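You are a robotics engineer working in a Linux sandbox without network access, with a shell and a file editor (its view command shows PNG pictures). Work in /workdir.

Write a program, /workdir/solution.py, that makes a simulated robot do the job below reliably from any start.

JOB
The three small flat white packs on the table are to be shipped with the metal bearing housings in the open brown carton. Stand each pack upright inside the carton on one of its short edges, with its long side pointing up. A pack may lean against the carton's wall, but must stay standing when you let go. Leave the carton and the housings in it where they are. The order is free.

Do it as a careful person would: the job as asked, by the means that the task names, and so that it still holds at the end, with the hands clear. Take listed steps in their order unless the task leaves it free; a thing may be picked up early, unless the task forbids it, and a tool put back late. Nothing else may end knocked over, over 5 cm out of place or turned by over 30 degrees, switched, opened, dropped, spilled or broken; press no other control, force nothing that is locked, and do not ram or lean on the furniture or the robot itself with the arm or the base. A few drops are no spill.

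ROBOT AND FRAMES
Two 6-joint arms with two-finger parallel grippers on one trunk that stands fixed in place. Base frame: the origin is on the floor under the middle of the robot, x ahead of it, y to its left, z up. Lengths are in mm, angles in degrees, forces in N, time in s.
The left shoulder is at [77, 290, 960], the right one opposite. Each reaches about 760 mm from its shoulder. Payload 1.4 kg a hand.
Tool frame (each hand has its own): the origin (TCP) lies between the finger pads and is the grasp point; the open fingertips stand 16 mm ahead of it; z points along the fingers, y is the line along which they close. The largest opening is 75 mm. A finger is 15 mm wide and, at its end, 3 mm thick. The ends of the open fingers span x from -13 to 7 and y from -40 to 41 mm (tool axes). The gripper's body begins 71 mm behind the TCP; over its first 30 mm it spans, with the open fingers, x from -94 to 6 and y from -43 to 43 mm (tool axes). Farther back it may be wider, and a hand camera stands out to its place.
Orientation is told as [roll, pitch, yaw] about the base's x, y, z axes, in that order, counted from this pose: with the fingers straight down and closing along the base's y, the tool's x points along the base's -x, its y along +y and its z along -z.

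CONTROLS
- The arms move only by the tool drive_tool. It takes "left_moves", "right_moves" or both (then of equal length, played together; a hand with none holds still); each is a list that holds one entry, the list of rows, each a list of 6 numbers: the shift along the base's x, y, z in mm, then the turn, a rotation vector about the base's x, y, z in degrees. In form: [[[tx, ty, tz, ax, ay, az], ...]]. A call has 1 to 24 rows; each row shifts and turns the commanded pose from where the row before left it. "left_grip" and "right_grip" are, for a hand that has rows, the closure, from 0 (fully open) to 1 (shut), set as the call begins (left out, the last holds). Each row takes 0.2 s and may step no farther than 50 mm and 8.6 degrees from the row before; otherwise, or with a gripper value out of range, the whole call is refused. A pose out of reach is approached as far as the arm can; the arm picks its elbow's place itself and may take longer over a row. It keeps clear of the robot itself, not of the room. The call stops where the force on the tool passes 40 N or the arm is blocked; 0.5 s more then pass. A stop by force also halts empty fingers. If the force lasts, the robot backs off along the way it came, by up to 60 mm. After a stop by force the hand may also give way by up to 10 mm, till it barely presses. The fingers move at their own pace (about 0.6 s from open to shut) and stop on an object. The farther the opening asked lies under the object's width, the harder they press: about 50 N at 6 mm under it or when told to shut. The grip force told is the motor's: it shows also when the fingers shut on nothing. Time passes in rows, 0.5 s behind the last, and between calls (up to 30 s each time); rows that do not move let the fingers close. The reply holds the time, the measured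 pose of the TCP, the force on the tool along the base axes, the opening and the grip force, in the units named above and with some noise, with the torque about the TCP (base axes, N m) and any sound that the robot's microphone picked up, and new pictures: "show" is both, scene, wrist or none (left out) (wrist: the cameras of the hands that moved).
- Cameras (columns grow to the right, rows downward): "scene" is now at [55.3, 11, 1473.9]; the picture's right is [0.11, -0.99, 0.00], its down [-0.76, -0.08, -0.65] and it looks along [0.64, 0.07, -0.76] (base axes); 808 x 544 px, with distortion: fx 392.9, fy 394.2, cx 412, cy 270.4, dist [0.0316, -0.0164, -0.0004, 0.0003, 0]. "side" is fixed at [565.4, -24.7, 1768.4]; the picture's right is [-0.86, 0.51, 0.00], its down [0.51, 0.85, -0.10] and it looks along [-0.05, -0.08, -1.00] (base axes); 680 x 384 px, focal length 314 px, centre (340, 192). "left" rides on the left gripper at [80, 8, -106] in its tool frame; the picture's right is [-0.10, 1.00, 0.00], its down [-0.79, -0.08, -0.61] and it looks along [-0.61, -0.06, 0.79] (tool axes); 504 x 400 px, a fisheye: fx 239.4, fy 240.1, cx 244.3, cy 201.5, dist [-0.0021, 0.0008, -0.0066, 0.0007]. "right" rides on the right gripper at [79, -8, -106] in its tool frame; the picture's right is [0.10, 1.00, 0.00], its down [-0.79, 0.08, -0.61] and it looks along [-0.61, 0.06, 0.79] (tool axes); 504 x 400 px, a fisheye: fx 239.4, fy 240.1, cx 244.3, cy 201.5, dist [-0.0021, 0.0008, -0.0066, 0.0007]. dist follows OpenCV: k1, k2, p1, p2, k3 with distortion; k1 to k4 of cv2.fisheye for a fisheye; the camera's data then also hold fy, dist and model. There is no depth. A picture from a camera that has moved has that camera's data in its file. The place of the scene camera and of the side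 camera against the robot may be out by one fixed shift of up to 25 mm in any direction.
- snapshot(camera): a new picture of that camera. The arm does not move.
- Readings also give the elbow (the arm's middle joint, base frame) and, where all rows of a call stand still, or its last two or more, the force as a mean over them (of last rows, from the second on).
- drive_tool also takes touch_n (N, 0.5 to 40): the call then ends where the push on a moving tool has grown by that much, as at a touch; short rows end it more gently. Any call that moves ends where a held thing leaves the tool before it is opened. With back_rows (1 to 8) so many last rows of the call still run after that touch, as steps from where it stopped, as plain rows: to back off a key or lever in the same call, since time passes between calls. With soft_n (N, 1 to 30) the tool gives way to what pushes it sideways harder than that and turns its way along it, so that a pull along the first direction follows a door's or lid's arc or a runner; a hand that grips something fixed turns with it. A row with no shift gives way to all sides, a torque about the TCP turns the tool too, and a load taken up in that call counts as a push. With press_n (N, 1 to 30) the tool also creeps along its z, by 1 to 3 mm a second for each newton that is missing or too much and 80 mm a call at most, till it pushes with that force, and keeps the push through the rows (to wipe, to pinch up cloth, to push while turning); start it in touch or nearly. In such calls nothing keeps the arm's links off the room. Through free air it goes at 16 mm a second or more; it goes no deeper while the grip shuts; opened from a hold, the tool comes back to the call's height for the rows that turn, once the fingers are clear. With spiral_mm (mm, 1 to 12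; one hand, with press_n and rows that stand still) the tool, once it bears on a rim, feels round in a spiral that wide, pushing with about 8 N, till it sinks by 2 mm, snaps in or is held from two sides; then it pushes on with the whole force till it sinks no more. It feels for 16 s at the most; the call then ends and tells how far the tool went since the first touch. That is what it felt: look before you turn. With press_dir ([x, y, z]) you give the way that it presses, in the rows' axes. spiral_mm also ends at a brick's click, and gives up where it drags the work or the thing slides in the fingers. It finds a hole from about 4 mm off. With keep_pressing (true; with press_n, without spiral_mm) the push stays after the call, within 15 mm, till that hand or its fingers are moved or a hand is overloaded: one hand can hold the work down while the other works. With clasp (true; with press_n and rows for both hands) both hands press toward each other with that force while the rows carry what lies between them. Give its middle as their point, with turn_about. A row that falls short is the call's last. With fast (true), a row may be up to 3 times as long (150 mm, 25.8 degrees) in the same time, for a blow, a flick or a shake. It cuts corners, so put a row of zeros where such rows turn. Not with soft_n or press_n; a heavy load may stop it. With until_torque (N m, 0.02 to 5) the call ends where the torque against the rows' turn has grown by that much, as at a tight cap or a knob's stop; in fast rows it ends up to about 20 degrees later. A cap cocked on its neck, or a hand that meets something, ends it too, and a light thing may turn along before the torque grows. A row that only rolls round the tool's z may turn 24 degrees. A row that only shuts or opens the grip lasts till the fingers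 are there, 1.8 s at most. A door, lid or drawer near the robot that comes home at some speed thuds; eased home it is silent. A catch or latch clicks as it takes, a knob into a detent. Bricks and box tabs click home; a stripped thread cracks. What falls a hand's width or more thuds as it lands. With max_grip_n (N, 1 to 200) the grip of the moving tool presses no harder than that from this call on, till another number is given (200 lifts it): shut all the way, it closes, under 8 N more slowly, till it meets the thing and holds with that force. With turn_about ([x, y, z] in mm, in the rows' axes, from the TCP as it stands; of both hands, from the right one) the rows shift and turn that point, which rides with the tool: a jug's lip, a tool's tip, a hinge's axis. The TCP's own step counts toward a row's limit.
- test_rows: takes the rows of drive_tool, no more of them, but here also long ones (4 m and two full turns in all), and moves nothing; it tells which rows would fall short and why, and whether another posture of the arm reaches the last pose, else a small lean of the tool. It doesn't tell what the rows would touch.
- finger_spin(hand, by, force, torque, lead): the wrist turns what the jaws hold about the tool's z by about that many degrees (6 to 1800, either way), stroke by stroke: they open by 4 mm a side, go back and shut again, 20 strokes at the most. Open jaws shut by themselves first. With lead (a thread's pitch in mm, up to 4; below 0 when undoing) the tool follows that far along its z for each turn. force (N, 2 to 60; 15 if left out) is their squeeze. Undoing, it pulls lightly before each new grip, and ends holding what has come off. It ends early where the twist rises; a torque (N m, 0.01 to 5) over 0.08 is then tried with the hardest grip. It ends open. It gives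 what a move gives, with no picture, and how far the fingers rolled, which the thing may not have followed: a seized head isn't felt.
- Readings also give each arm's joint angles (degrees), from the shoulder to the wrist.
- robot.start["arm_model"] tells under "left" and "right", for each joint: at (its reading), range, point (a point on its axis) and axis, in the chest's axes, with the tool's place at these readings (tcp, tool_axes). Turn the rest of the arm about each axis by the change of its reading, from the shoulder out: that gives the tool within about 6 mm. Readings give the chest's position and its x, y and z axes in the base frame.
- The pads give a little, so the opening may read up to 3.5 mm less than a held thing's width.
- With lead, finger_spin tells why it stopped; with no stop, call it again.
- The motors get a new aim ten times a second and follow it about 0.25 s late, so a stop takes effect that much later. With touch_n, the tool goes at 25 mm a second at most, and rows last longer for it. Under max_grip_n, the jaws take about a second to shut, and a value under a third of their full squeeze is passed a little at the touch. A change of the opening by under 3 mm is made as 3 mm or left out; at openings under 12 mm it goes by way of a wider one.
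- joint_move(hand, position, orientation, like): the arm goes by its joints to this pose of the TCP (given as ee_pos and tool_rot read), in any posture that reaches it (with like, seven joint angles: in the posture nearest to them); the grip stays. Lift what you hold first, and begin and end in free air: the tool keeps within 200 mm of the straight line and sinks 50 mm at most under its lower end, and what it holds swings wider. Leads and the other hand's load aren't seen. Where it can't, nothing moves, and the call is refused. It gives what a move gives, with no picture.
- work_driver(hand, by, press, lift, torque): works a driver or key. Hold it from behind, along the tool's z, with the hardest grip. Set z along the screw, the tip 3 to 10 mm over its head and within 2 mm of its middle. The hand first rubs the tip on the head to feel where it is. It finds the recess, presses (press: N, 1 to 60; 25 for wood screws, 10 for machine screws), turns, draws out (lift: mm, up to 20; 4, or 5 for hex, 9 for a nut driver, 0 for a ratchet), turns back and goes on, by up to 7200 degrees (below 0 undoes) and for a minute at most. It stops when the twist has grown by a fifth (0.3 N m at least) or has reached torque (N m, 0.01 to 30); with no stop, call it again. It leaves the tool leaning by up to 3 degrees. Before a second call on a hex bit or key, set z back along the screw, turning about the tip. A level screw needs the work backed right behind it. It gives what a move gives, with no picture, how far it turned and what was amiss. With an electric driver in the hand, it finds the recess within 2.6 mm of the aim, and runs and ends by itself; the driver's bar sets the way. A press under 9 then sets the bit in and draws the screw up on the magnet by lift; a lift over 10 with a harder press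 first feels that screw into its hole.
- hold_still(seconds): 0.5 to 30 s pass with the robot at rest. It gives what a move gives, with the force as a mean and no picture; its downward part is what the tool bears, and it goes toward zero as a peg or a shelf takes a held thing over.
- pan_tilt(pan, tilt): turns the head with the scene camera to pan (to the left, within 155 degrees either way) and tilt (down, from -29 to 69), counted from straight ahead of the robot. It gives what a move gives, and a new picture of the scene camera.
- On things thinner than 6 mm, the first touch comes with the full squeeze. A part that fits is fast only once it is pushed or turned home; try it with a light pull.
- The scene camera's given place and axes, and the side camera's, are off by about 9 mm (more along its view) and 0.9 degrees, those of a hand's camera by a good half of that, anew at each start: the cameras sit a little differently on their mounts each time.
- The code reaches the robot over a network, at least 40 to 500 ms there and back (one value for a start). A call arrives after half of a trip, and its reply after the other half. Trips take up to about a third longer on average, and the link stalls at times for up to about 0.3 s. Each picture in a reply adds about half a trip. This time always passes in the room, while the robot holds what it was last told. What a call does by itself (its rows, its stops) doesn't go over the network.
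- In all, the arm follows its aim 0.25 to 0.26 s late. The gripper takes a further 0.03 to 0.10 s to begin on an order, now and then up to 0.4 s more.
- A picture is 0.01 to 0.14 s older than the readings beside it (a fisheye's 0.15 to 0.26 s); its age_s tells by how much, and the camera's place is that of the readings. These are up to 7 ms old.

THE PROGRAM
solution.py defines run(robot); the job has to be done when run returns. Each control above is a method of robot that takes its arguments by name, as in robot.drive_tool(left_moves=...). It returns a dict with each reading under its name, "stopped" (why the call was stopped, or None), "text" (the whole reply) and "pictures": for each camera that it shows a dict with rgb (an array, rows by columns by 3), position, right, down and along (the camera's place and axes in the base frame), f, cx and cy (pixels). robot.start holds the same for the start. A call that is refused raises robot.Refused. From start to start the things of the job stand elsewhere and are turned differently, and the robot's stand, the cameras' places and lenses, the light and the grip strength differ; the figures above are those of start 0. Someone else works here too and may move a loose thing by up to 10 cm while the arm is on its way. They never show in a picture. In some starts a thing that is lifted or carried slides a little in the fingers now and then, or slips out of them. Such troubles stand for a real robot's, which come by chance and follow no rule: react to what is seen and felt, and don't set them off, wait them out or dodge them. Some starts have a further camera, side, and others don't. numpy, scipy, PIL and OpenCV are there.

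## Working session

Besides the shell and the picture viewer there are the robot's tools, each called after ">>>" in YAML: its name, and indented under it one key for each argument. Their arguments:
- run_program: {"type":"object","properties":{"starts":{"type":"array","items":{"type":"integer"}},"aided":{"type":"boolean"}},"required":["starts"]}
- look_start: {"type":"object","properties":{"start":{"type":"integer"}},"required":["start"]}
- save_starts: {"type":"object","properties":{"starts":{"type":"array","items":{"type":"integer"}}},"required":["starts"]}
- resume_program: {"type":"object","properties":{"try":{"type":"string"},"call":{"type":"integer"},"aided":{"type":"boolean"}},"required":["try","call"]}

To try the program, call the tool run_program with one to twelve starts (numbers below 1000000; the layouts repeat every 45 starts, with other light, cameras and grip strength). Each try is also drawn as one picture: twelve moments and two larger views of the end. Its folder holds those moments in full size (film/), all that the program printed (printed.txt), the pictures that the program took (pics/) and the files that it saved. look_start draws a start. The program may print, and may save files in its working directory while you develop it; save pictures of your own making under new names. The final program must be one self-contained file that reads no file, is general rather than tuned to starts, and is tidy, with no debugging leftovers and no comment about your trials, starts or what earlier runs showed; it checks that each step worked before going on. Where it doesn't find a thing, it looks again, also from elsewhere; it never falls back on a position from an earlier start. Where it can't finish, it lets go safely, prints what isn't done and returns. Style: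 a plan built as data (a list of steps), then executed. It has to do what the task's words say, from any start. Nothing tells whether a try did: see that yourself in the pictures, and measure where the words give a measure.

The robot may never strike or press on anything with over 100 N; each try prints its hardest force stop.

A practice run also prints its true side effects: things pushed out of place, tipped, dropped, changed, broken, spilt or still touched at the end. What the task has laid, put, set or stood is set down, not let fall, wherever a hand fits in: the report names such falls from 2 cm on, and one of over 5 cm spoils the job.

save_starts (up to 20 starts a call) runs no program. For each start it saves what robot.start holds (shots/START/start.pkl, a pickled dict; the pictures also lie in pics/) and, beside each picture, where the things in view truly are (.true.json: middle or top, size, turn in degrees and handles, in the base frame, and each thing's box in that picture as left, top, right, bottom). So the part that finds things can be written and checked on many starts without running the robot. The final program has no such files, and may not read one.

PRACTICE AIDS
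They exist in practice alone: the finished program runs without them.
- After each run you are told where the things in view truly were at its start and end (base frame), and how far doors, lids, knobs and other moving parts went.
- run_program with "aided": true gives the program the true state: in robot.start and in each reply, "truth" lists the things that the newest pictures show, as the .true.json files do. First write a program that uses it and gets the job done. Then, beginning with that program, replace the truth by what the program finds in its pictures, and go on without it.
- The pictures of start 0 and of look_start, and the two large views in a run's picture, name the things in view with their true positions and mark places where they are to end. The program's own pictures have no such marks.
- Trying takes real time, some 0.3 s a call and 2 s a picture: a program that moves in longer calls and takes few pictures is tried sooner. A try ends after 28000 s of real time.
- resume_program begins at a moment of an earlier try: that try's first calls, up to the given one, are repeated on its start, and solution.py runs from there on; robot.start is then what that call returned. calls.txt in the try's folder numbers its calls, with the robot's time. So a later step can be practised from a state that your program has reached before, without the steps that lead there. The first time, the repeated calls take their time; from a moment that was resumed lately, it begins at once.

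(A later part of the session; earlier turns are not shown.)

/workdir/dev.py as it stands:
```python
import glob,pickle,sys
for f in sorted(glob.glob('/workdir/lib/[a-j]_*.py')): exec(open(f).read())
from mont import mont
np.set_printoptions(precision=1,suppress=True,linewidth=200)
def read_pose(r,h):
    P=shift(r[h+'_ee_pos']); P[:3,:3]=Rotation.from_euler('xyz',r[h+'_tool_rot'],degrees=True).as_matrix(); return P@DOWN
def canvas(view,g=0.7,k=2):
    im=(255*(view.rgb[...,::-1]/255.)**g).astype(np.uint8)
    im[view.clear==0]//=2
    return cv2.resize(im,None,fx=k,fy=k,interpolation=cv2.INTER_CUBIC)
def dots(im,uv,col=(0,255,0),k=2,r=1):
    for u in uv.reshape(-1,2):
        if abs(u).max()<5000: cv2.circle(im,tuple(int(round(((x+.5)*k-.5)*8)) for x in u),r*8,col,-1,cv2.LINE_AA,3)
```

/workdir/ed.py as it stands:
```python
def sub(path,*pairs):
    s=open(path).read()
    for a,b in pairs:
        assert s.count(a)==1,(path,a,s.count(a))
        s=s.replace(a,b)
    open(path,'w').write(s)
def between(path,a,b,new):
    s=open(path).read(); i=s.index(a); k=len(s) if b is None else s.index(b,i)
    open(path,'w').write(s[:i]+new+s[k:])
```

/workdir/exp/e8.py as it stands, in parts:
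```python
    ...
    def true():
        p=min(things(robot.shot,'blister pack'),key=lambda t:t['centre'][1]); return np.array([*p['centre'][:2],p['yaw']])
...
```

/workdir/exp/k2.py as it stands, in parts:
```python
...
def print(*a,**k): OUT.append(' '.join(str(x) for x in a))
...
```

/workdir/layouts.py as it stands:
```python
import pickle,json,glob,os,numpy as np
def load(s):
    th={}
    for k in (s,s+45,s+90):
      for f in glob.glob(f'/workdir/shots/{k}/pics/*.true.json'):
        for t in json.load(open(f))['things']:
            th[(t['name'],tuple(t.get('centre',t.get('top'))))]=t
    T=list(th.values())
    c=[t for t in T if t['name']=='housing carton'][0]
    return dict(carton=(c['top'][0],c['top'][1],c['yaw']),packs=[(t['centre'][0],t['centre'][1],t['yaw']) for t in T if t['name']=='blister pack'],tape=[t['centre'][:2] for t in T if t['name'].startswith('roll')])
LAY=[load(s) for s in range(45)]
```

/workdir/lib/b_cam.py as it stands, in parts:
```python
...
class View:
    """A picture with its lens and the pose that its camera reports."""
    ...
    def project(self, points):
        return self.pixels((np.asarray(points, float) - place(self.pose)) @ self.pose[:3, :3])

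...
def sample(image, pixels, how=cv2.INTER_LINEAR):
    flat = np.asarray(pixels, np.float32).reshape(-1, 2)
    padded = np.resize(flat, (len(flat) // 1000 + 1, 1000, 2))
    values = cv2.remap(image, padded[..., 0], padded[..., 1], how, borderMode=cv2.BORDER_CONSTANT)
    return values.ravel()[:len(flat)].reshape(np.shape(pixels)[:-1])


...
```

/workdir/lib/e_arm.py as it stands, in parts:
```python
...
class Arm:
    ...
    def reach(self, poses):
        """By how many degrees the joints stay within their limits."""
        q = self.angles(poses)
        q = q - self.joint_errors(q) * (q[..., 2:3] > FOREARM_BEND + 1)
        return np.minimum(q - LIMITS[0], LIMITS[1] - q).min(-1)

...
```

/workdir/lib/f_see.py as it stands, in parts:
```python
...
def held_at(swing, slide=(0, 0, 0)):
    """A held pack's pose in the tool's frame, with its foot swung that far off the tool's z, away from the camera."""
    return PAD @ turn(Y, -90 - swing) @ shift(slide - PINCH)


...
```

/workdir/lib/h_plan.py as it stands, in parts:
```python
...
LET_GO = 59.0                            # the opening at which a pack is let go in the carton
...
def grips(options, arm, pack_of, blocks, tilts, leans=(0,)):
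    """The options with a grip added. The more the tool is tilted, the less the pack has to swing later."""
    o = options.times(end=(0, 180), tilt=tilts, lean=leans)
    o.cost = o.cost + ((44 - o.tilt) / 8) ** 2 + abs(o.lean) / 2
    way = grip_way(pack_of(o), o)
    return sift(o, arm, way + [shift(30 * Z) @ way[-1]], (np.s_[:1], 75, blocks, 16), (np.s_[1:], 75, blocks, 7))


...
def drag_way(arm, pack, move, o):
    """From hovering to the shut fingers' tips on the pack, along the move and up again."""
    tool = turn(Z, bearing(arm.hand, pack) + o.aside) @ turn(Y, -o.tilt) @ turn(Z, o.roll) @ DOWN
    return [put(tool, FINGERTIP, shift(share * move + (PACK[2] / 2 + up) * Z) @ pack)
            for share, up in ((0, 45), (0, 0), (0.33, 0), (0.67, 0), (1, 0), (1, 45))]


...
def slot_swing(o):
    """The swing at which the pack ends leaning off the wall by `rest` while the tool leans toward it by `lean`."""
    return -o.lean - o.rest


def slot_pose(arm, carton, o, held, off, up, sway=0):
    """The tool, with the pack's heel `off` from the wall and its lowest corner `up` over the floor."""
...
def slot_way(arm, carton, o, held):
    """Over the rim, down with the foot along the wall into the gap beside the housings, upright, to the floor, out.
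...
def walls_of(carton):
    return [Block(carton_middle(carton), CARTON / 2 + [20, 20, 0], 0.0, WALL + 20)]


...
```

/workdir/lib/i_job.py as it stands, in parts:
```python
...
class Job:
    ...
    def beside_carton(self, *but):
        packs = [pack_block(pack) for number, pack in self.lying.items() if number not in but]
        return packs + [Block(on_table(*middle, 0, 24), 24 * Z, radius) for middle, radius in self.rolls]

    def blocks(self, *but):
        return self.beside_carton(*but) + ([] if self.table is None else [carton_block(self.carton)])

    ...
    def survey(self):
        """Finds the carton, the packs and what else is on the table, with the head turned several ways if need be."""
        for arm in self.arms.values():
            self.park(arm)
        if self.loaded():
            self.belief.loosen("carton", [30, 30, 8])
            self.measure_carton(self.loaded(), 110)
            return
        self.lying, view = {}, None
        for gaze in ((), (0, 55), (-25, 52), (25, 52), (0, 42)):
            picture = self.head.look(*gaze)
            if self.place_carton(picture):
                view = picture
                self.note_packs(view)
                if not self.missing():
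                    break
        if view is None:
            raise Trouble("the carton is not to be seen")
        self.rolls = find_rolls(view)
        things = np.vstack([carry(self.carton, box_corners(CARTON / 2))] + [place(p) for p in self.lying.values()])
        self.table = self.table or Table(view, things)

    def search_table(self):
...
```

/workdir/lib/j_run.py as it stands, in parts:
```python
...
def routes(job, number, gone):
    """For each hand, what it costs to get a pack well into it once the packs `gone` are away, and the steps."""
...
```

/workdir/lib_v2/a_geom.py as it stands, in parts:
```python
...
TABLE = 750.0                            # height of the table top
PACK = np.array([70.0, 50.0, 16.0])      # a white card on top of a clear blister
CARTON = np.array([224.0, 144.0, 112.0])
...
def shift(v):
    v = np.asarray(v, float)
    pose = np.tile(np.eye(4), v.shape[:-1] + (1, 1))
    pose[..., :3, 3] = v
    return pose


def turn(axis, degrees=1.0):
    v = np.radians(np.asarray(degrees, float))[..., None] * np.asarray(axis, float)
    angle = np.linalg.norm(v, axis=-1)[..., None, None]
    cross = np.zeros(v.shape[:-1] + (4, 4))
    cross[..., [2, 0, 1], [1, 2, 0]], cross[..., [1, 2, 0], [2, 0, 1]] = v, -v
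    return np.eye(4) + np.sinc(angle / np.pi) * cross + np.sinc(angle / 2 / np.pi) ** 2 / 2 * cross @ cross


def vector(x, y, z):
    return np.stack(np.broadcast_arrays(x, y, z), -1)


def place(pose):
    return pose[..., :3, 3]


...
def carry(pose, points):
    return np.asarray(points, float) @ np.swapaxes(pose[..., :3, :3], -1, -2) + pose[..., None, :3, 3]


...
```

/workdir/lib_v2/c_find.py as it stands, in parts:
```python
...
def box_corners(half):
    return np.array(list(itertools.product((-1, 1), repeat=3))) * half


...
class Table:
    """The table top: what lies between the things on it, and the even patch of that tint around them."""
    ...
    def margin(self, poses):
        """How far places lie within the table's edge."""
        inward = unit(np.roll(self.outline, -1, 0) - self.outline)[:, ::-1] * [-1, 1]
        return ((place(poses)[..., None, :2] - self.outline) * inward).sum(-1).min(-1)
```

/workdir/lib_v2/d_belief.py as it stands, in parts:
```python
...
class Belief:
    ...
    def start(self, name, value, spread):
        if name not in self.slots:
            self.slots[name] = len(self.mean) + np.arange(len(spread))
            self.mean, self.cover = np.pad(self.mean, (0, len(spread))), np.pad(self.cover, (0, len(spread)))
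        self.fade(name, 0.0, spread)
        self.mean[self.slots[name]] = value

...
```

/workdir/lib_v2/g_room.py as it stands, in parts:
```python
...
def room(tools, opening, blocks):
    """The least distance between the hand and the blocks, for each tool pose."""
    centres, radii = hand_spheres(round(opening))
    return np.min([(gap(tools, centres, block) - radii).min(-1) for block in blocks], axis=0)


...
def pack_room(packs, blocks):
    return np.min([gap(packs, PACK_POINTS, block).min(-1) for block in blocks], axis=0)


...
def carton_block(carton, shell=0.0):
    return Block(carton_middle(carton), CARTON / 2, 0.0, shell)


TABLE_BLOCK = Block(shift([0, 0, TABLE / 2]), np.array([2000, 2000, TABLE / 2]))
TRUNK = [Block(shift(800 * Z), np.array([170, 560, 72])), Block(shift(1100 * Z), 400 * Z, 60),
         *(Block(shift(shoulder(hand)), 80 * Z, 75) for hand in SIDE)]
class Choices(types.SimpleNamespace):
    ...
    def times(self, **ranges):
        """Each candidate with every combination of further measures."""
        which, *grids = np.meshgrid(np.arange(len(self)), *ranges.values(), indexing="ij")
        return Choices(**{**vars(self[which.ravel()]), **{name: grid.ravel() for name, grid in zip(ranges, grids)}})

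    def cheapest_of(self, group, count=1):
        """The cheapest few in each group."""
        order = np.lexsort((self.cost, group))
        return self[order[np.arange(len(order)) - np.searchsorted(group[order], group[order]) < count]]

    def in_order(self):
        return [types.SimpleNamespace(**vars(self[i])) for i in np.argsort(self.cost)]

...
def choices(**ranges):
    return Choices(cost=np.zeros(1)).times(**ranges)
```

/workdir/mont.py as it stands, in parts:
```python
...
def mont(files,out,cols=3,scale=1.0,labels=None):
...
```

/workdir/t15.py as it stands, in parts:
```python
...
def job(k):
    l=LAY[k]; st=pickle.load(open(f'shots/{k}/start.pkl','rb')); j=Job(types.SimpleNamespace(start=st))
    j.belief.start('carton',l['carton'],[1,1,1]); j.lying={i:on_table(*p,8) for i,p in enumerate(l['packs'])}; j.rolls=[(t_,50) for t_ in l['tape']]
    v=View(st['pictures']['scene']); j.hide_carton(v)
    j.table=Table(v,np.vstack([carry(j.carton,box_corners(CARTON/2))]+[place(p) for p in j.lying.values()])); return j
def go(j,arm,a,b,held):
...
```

```bash
cd /workdir && cat > t38.py <<'E'
from t15 import *
for k in map(int,sys.argv[1:]):
    j=job(k); carton=j.carton; walls=walls_of(carton)
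    for arm in j.arms.values():
        o = choices(wall=range(4), along=np.arange(-72, 73, 12), tip=np.arange(-30, 31, 6), lean=np.arange(-4, 53, 4), rest=(3, 7, 11, 16, 21), drop=(0, 9, 16, 22, 28, 36, 44))
        o.cost = (o.tip / 10) ** 2 + ((o.lean - 6) / 12) ** 2 + ((o.rest - 3) / 4) ** 2 + (o.drop / 7) ** 2
        o = o[((o.wall % 2 == 1) | (abs(o.along) < 40)) & (slot_swing(o) < 0)].times(arch=(0,), slope=(0,), inward=(0,))
        o = o[arm.reach(slot_pose(arm, carton, o, held_at(slot_swing(o)), 0, o.drop)) > 3.5]
        W=np.array(slot_way(arm, carton, o, held_at(slot_swing(o))))
        ok=room(W[7],LET_GO,walls)>4; o=o[ok]; W=W[:,ok]
        o.r5=arm.reach(W[5]); o.r8=arm.reach(W[8]); o.c5=room(W[5],50,walls)
        print(k,arm.hand,len(o))
        for s in o.cheapest_of(o.wall*1000+o.along,2).in_order()[:14]:
            print('   ',' '.join(f'{a}={float(b):.0f}' for a,b in vars(s).items() if a not in('arch','slope','inward')))
E
python t38.py 6 0
```

```text
6 left 442
    cost=22 wall=2 along=36 tip=24 lean=16 rest=16 drop=16 r5=9 r8=-15 c5=1
    cost=27 wall=2 along=36 tip=24 lean=16 rest=16 drop=22 r5=7 r8=-15 c5=1
    cost=33 wall=3 along=48 tip=-6 lean=24 rest=11 drop=36 r5=8 r8=-11 c5=3
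    cost=33 wall=2 along=24 tip=24 lean=8 rest=7 drop=36 r5=-7 r8=-15 c5=8
    cost=34 wall=3 along=48 tip=0 lean=28 rest=11 drop=36 r5=11 r8=-1 c5=1
    cost=34 wall=3 along=60 tip=0 lean=28 rest=11 drop=36 r5=16 r8=7 c5=1
    cost=35 wall=3 along=24 tip=-18 lean=20 rest=11 drop=36 r5=9 r8=-11 c5=2
    cost=36 wall=2 along=24 tip=24 lean=12 rest=11 drop=36 r5=11 r8=-9 c5=5
    cost=37 wall=3 along=0 tip=-24 lean=20 rest=21 drop=22 r5=8 r8=-9 c5=2
    cost=40 wall=3 along=36 tip=-12 lean=24 rest=21 drop=28 r5=11 r8=-2 c5=4
    cost=40 wall=3 along=36 tip=-6 lean=28 rest=21 drop=28 r5=13 r8=3 c5=2
    cost=40 wall=3 along=24 tip=-6 lean=28 rest=21 drop=28 r5=8 r8=-7 c5=2
    cost=40 wall=3 along=60 tip=0 lean=28 rest=16 drop=36 r5=12 r8=2 c5=4
    cost=42 wall=3 along=12 tip=-12 lean=28 rest=16 drop=36 r5=17 r8=8 c5=2
6 right 103
    cost=40 wall=0 along=-36 tip=-30 lean=12 rest=11 drop=36 r5=8 r8=-15 c5=3
    cost=42 wall=3 along=-60 tip=0 lean=32 rest=16 drop=36 r5=7 r8=-8 c5=2
    cost=46 wall=0 along=-36 tip=-30 lean=12 rest=16 drop=36 r5=5 r8=-15 c5=7
    cost=48 wall=3 along=-60 tip=0 lean=32 rest=11 drop=44 r5=9 r8=-5 c5=4
    cost=48 wall=3 along=-48 tip=12 lean=28 rest=11 drop=44 r5=13 r8=1 c5=3
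    cost=48 wall=3 along=-36 tip=12 lean=28 rest=11 drop=44 r5=9 r8=-10 c5=3
    cost=49 wall=0 along=-24 tip=-30 lean=4 rest=3 drop=44 r5=-15 r8=-15 c5=7
    cost=49 wall=3 along=-48 tip=6 lean=32 rest=11 drop=44 r5=16 r8=6 c5=3
    cost=49 wall=3 along=-36 tip=6 lean=32 rest=11 drop=44 r5=11 r8=-2 c5=3
    cost=50 wall=0 along=-24 tip=-30 lean=8 rest=7 drop=44 r5=4 r8=-10 c5=8
    cost=50 wall=3 along=-24 tip=0 lean=36 rest=11 drop=44 r5=7 r8=-10 c5=2
    cost=53 wall=3 along=-24 tip=18 lean=28 rest=21 drop=36 r5=11 r8=-2 c5=2
    cost=56 wall=3 along=-12 tip=12 lean=32 rest=16 drop=44 r5=11 r8=-4 c5=4
    cost=57 wall=3 along=-12 tip=18 lean=28 rest=16 drop=44 r5=9 r8=-11 c5=4
0 left 334
    cost=18 wall=3 along=12 tip=30 lean=8 rest=11 drop=16 r5=6 r8=-15 c5=4
    cost=23 wall=3 along=12 tip=30 lean=8 rest=11 drop=22 r5=5 r8=-15 c5=4
    cost=34 wall=0 along=0 tip=0 lean=28 rest=11 drop=36 r5=13 r8=2 c5=1
    cost=34 wall=0 along=-12 tip=0 lean=28 rest=11 drop=36 r5=10 r8=-3 c5=1
    cost=34 wall=0 along=12 tip=0 lean=28 rest=11 drop=36 r5=15 r8=6 c5=1
    cost=35 wall=3 along=0 tip=30 lean=4 rest=3 drop=36 r5=2 r8=-5 c5=11
    cost=36 wall=3 along=0 tip=30 lean=0 rest=3 drop=36 r5=-10 r8=-15 c5=10
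    cost=37 wall=1 along=0 tip=-30 lean=-4 rest=7 drop=36 r5=8 r8=-15 c5=10
    cost=39 wall=1 along=0 tip=-30 lean=0 rest=21 drop=22 r5=7 r8=-15 c5=8
    cost=40 wall=0 along=12 tip=0 lean=28 rest=21 drop=28 r5=10 r8=-2 c5=4
    cost=40 wall=0 along=-24 tip=-6 lean=28 rest=21 drop=28 r5=8 r8=-6 c5=2
    cost=40 wall=0 along=-12 tip=-6 lean=28 rest=21 drop=28 r5=11 r8=-1 c5=2
    cost=40 wall=0 along=0 tip=-6 lean=28 rest=21 drop=28 r5=13 r8=3 c5=2
    cost=41 wall=0 along=24 tip=6 lean=28 rest=16 drop=36 r5=7 r8=-8 c5=4
0 right 794
    cost=10 wall=1 along=-24 tip=-30 lean=8 rest=7 drop=0 r5=-4 r8=-5 c5=4
    cost=13 wall=1 along=-24 tip=-30 lean=8 rest=11 drop=0 r5=9 r8=-15 c5=2
    cost=18 wall=1 along=0 tip=-24 lean=12 rest=16 drop=9 r5=12 r8=-2 c5=3
    cost=18 wall=1 along=-12 tip=-30 lean=8 rest=11 drop=16 r5=15 r8=2 c5=4
    cost=20 wall=0 along=24 tip=18 lean=16 rest=16 drop=16 r5=11 r8=-3 c5=1
    cost=20 wall=1 along=12 tip=-18 lean=16 rest=16 drop=16 r5=9 r8=-11 c5=1
    cost=20 wall=1 along=-36 tip=-30 lean=12 rest=16 drop=0 r5=10 r8=-5 c5=1
    cost=21 wall=1 along=-36 tip=-30 lean=12 rest=16 drop=9 r5=10 r8=-7 c5=1
    cost=22 wall=1 along=0 tip=-24 lean=12 rest=16 drop=16 r5=11 r8=-6 c5=5
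    cost=22 wall=0 along=36 tip=24 lean=12 rest=16 drop=16 r5=14 r8=1 c5=5
    cost=22 wall=0 along=36 tip=24 lean=16 rest=16 drop=16 r5=23 r8=15 c5=1
    cost=22 wall=1 along=-12 tip=-24 lean=16 rest=16 drop=16 r5=15 r8=3 c5=1
    cost=23 wall=1 along=12 tip=-24 lean=8 rest=7 drop=28 r5=-15 r8=-15 c5=7
    cost=24 wall=0 along=24 tip=18 lean=16 rest=16 drop=22 r5=10 r8=-7 c5=3
```

```bash
cd /workdir && cat > t39.py <<'E'
from t15 import *
ims=[]
for k in map(int,sys.argv[1:]):
    j=job(k); im=np.full((450,300,3),255,np.uint8)
    P=lambda p:np.round(np.c_[450-p[:,1],850-p[:,0]]/2.4+[20,0]).astype(np.int32)
    im=np.full((330,480,3),255,np.uint8)
    cv2.polylines(im,[P(j.table.outline)],True,(0,160,0),1)
    cv2.polylines(im,[P(carry(j.carton,box_corners(CARTON/2)[[0,2,6,4]]))],True,(0,80,160),2)
    for m,r in j.rolls: cv2.circle(im,tuple(P(np.array([m]))[0]),int(r/2.4),(0,200,200),2)
    s=f'{k}:'
    for n,p in j.lying.items():
        cv2.polylines(im,[P(carry(p,box_corners(PACK/2)[[0,2,6,4]]))],True,(0,0,0),1); cv2.putText(im,str(n),tuple(P(place(p)[None])[0]+[-4,4]),0,.4,(0,0,255))
        R=routes(j,n,frozenset(set(j.lying)-{n})); s+=f" [{n}] "+' '.join(f"{h[0]}{c:.0f}/{len(st)}" for h,(c,st) in R.items())+f' m{j.table.margin(p):.0f}'
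    print(s); ims.append(im)
mont(ims,'v/a.png',3,1,sys.argv[1:])
E
python t39.py 22 32 33 39 15 23 38 43 16
```

```text
22: [0] l100/1 r100/1 m-0 [1] l0/1 r22/3 m142 [2] l4/1 r9/2 m108
32: [0] l21/2 r0/1 m18 [1] l100/1 r100/1 m134 [2] l4/1 r26/3 m0
33: [0] l22/3 r0/1 m0 [1] l100/1 r100/1 m-0 [2] l2/1 r24/3 m-0
39: [0] l20/2 r0/1 m108 [1] l100/1 r100/1 m172 [2] l7/1 r29/3 m7
15: [0] l4/1 r0/1 m26 [1] l0/1 r14/2 m64 [2] l9/1 r31/3 m53
23: [0] l100/1 r100/1 m-0 [1] l100/1 r100/1 m22 [2] l54/3 r32/1 m-0
38: [0] l34/3 r12/1 m-0 [1] l100/1 r100/1 m-0 [2] l0/1 r22/3 m-0
43: [0] l8/2 r0/1 m23 [1] l0/1 r22/3 m-0 [2] l11/1 r33/3 m-0
16: [0] l31/4 r9/2 m25 [1] l14/2 r36/4 m29 [2] l14/2 r36/4 m-0
```

View /workdir/v/a.png

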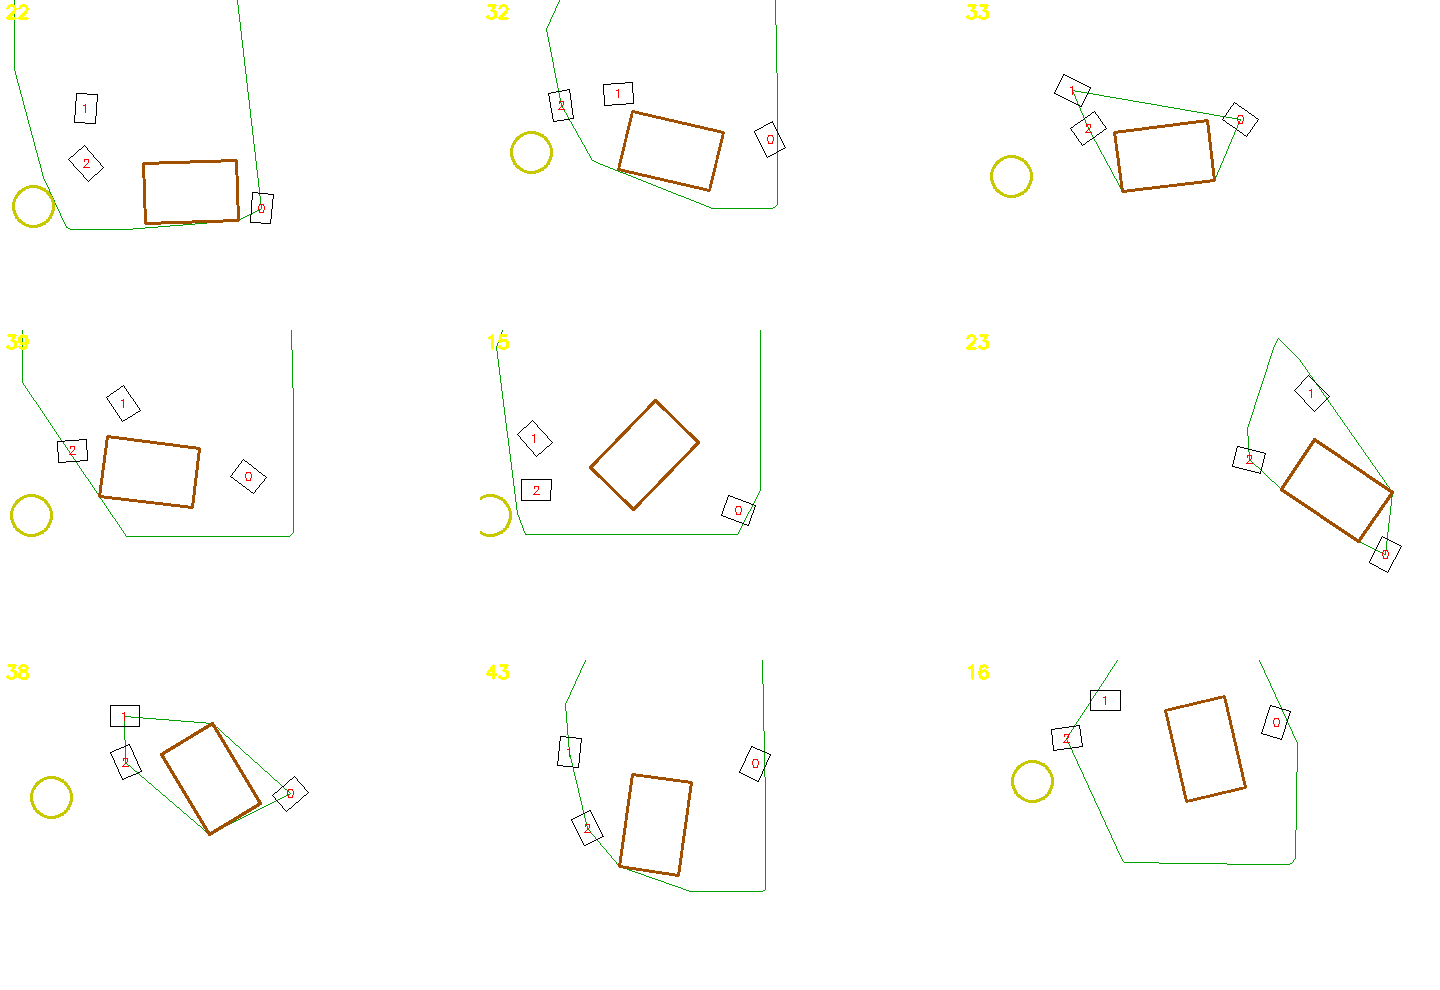

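```bash
cd /workdir && python - <<'E'
from t15 import *
ims=[]
for k in (33,38,23,22,32,39):
    st=pickle.load(open(f'shots/{k}/start.pkl','rb')); v=View(st['pictures']['scene']); im=canvas(v,0.8,1); j=job(k)
    cv2.polylines(im,[np.round(v.project(np.c_[j.table.outline,np.full(len(j.table.outline),750)])).astype(np.int32)],True,(0,255,0),1)
    ims.append(im[100:520,60:760])
mont(ims,'v/a.png',2,0.9,(33,38,23,22,32,39))
E
```

```text
(no output)
```

View /workdir/v/a.png

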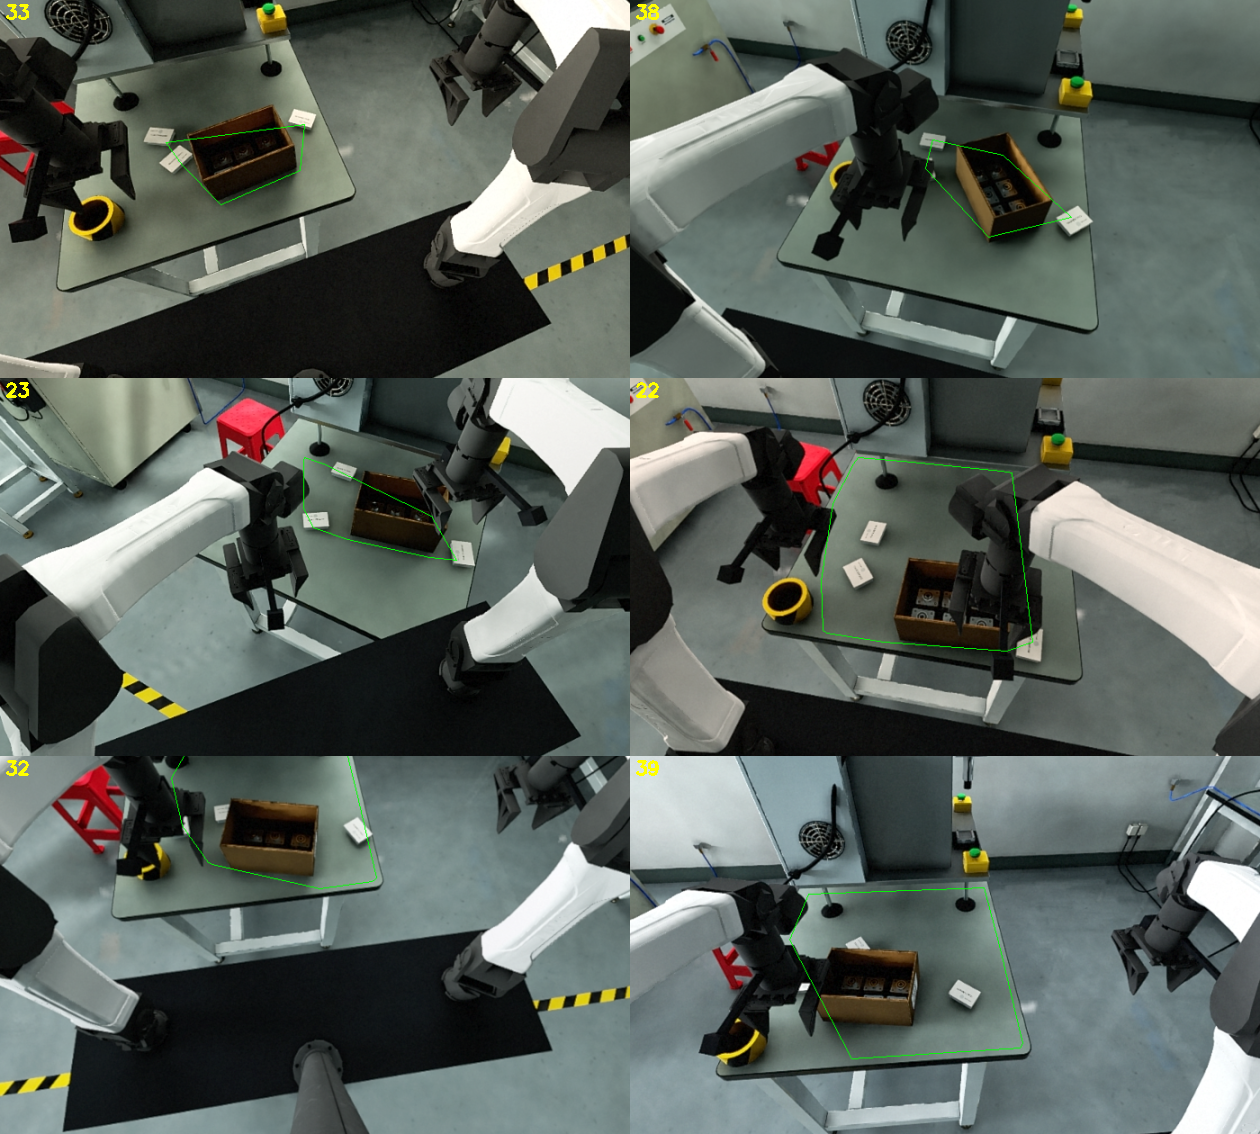

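```bash
cd /workdir && python - <<'E'
import json,glob
print({t['name'] for f in glob.glob('shots/1*/pics/*scene.true.json') for t in json.load(open(f))['things']})
E
cat > t40.py <<'E'
from t15 import *
for k,n in ((22,0),(32,1),(39,1),(33,1),(23,0),(23,1),(38,1)):
    j=job(k); pack=j.lying[n]; blocks=j.blocks(*j.lying)
    for arm in j.arms.values():
        o=choices(aside=range(-75,76,15), tilt=np.arange(4, 65, 6), roll=range(-120,121,30))
        w=np.array(drag_way(arm,pack,np.zeros(3),o))[:2]; o.reach=arm.reach(w).min(0); o.room=room(w,0,blocks).min(0); o.trunk=room(w,75,TRUNK).min(0); o.floor=room(w[1],0,[TABLE_BLOCK])
        o=o[(o.reach>3.5)&(o.floor>13)]
        if not len(o): continue
        o.cost=-np.minimum(o.room,20)+o.tilt/20+abs(o.aside)/30+abs(o.roll)/60
        print(k,n,arm.hand,len(o),'|'.join(' '.join(f'{a[:4]}={float(b):.0f}' for a,b in vars(s).items() if a!='cost') for s in o.in_order()[:2]))
E
python t40.py
```

```text
{'roll of hazard tape', 'blister pack', 'bearing housing', 'open carton', 'housing carton', 'bearing in the bearing housing'}
22 0 left 513 asid=30 tilt=16 roll=-30 reac=14 room=22 trun=87 floo=16|asid=60 tilt=22 roll=-30 reac=6 room=20 trun=49 floo=15
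22 0 right 661 asid=0 tilt=10 roll=-30 reac=53 room=21 trun=70 floo=16|asid=0 tilt=4 roll=-60 reac=47 room=23 trun=90 floo=16
32 1 left 285 asid=-30 tilt=34 roll=30 reac=19 room=26 trun=318 floo=15|asid=-30 tilt=46 roll=0 reac=48 room=20 trun=322 floo=16
32 1 right 16 asid=0 tilt=58 roll=-90 reac=12 room=-45 trun=280 floo=13|asid=-15 tilt=52 roll=-90 reac=8 room=-45 trun=256 floo=14
39 1 left 196 asid=-45 tilt=40 roll=-30 reac=15 room=4 trun=381 floo=15|asid=-45 tilt=52 roll=30 reac=8 room=4 trun=369 floo=15
33 1 left 293 asid=0 tilt=28 roll=0 reac=19 room=77 trun=319 floo=16|asid=0 tilt=34 roll=0 reac=35 room=73 trun=311 floo=16
23 0 right 661 asid=0 tilt=4 roll=0 reac=44 room=26 trun=60 floo=16|asid=0 tilt=10 roll=0 reac=53 room=25 trun=49 floo=16
23 1 right 163 asid=0 tilt=28 roll=90 reac=4 room=24 trun=388 floo=15|asid=0 tilt=28 roll=-90 reac=4 room=23 trun=381 floo=15
38 1 left 116 asid=0 tilt=46 roll=0 reac=14 room=58 trun=371 floo=16|asid=0 tilt=52 roll=0 reac=31 room=58 trun=347 floo=16
```

```bash
cd /workdir && python - <<'E'
from ed import *
sub('lib/i_job.py',("""        things = np.vstack([carry(self.carton, box_corners(CARTON / 2))] + [place(p) for p in self.lying.values()])
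        self.table = self.table or Table(view, things)
""","""        self.table = self.table or Table(view, self.footprints())

    def footprints(self):
        blocks = self.beside_carton() + [carton_block(self.carton)]
        return np.vstack([carry(block.pose, box_corners(block.half + block.rounding / 2)) for block in blocks])
"""))
sub('t15.py',("np.vstack([carry(j.carton,box_corners(CARTON/2))]+[place(p) for p in j.lying.values()])","j.footprints()"))
E
cat > t41.py <<'E'
from t15 import *
ims=[]
for k in range(45):
    j=job(k); st=pickle.load(open(f'shots/{k}/start.pkl','rb')); v=View(st['pictures']['scene'])
    C=j.carton; g=vector(*np.mgrid[1050:100:-6,650:-750:-6],TABLE); px=v.project(g)
    im=np.dstack([sample(v.rgb[...,c],px) for c in (2,1,0)]); im=(255*(im/255)**.8).astype(np.uint8).copy()
    o=j.table.outline; cv2.polylines(im,[np.round(np.c_[650-o[:,1],1050-o[:,0]]/6).astype(np.int32)],True,(0,255,0),1)
    ims.append(im); r=cv2.minAreaRect(o); print(k,np.sort(r[1]).round(),end=' ')
mont(ims,'v/a.png',8,0.8,range(45))
E
python t41.py
```

```text
0 [580. 681.] 1 [398. 680.] 2 [374. 688.] 3 [653. 691.] 4 [556. 636.] 5 [615. 683.] 6 [590. 620.] 7 [620. 699.] 8 [490. 717.] 9 [635. 700.] 10 [441. 715.] 11 [402. 705.] 12 [593. 619.] 13 [571. 627.] 14 [395. 695.] 15 [585. 673.] 16 [584. 659.] 17 [681. 707.] 18 [400. 707.] 19 [620. 630.] 20 [402. 630.] 21 [610. 670.] 22 [609. 620.] 23 [286. 625.] 24 [605. 686.] 25 [615. 706.] 26 [595. 663.] 27 [575. 616.] 28 [625. 701.] 29 [610. 625.] 30 [625. 700.] 31 [266. 642.] 32 [595. 690.] 33 [377. 686.] 34 [640. 699.] 35 [635. 710.] 36 [334. 648.] 37 [615. 690.] 38 [608. 641.] 39 [590. 654.] 40 [452. 690.] 41 [595. 711.] 42 [565. 655.] 43 [512. 610.] 44 [626. 700.] 
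```

View /workdir/v/a.png

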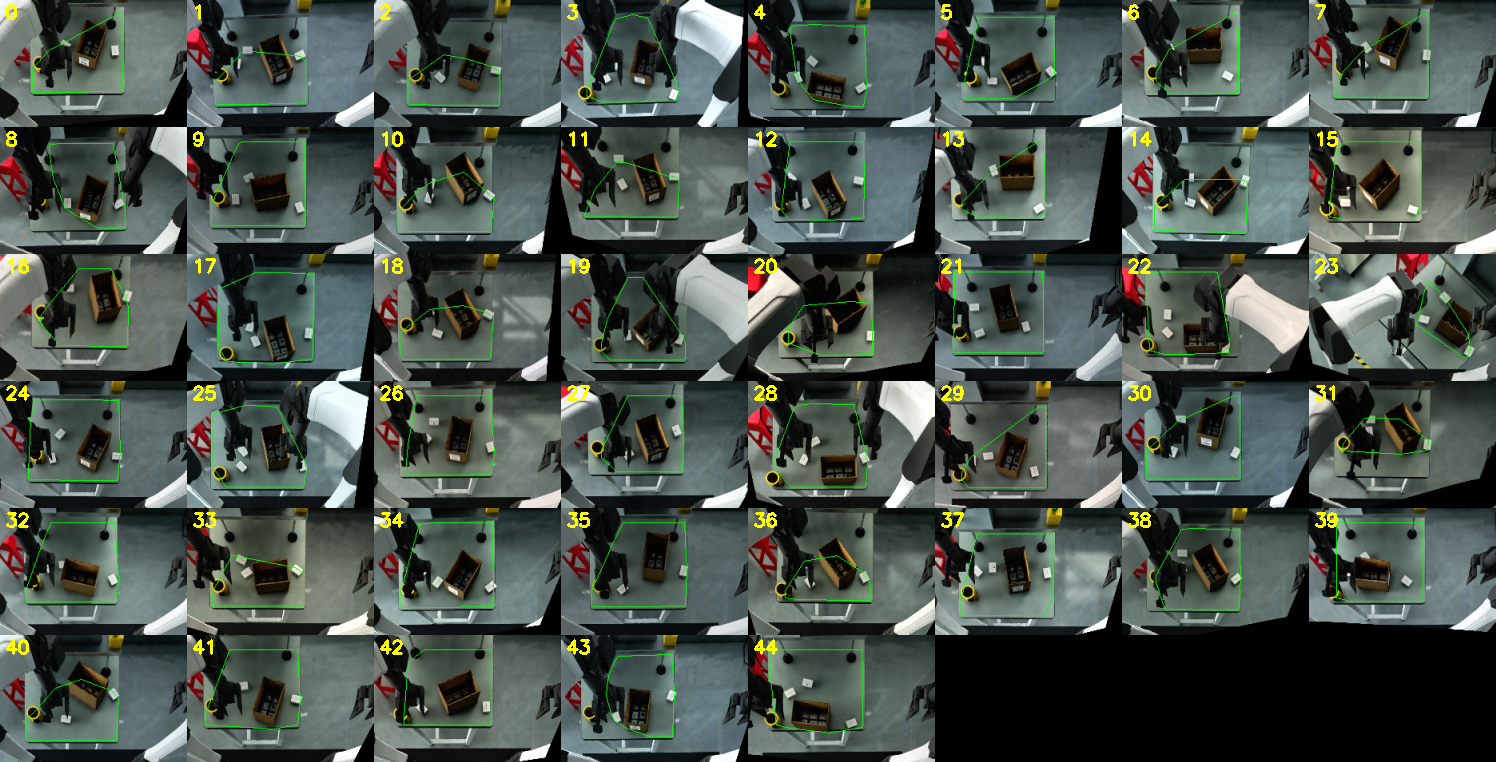

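```bash
cd /workdir && python t39.py 22 32 33 39 15 23 38 43 16; cat > t42.py <<'E'
from t15 import *
for k,n,h in ((22,0,'right'),(32,1,'left'),(39,1,'left'),(23,0,'right'),(23,1,'right')):
    j=job(k); pack=j.lying[n]; blocks=j.blocks(*j.lying); arm=j.arms[h]; table=j.table
    def move_of(o): return place(turn(Z, o.toward) @ shift(vector(o.length, 0, 0)))
    o = choices(length=np.arange(20, 241, 15), toward=np.arange(0, 360, 15)); o.cost = 7 + o.length / 30
    sweep = np.array([shift(share * move_of(o)) @ pack for share in np.linspace(0.15, 1, 7)])
    least = min(pack_room(pack, blocks), 14)
    a=(pack_room(sweep, blocks).min(0) > least - 1); b=(table.margin(sweep[-1]) > min(table.margin(pack), 45) - 1); o=o[a&b]
    print(k,n,'room',round(least),a.sum(),(a&b).sum(),end=' ')
    o = grips(o, arm, lambda o: shift(move_of(o)) @ pack, blocks, (0,8, 18, 28, 36, 44))
    T=o.cheapest_of(o.length * 360 + o.toward).in_order(); print(len(T),[(int(t.length),int(t.toward),int(t.tilt),round(t.cost)) for t in T[:8]])
E
python t42.py
```

```text
22: [0] l100/1 r100/1 m25 [1] l0/1 r22/3 m166 [2] l4/1 r9/2 m159
32: [0] l22/3 r0/1 m37 [1] l20/2 r42/4 m213 [2] l4/1 r26/3 m92
33: [0] l22/3 r0/1 m25 [1] l12/2 r34/4 m45 [2] l2/1 r24/3 m129
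39: [0] l20/2 r0/1 m108 [1] l100/1 r100/1 m244 [2] l7/1 r29/3 m122
15: [0] l4/1 r0/1 m35 [1] l0/1 r14/2 m113 [2] l9/1 r31/3 m107
23: [0] l100/1 r100/1 m25 [1] l100/1 r100/1 m28 [2] l54/3 r32/1 m35
38: [0] l10/2 r10/2 m42 [1] l16/2 r38/4 m92 [2] l0/1 r10/2 m148
43: [0] l8/2 r0/1 m36 [1] l0/1 r22/3 m25 [2] l11/1 r33/3 m25
16: [0] l34/4 r12/2 m39 [1] l14/2 r36/4 m55 [2] l13/2 r14/2 m42
22 0 room 14 218 9 0 []
32 1 room 14 218 201 4 [(110, 120, 28, 20), (155, 135, 18, 23), (125, 120, 18, 24), (140, 120, 8, 33)]
39 1 room 14 244 237 8 [(200, 90, 44, 14), (185, 90, 36, 14), (215, 120, 44, 14), (200, 105, 36, 15), (230, 120, 44, 15), (185, 105, 28, 17), (200, 75, 44, 17), (200, 120, 18, 24)]
23 0 room 14 242 13 0 []
23 1 room 14 317 93 2 [(200, 150, 0, 44), (185, 150, 0, 45)]
```

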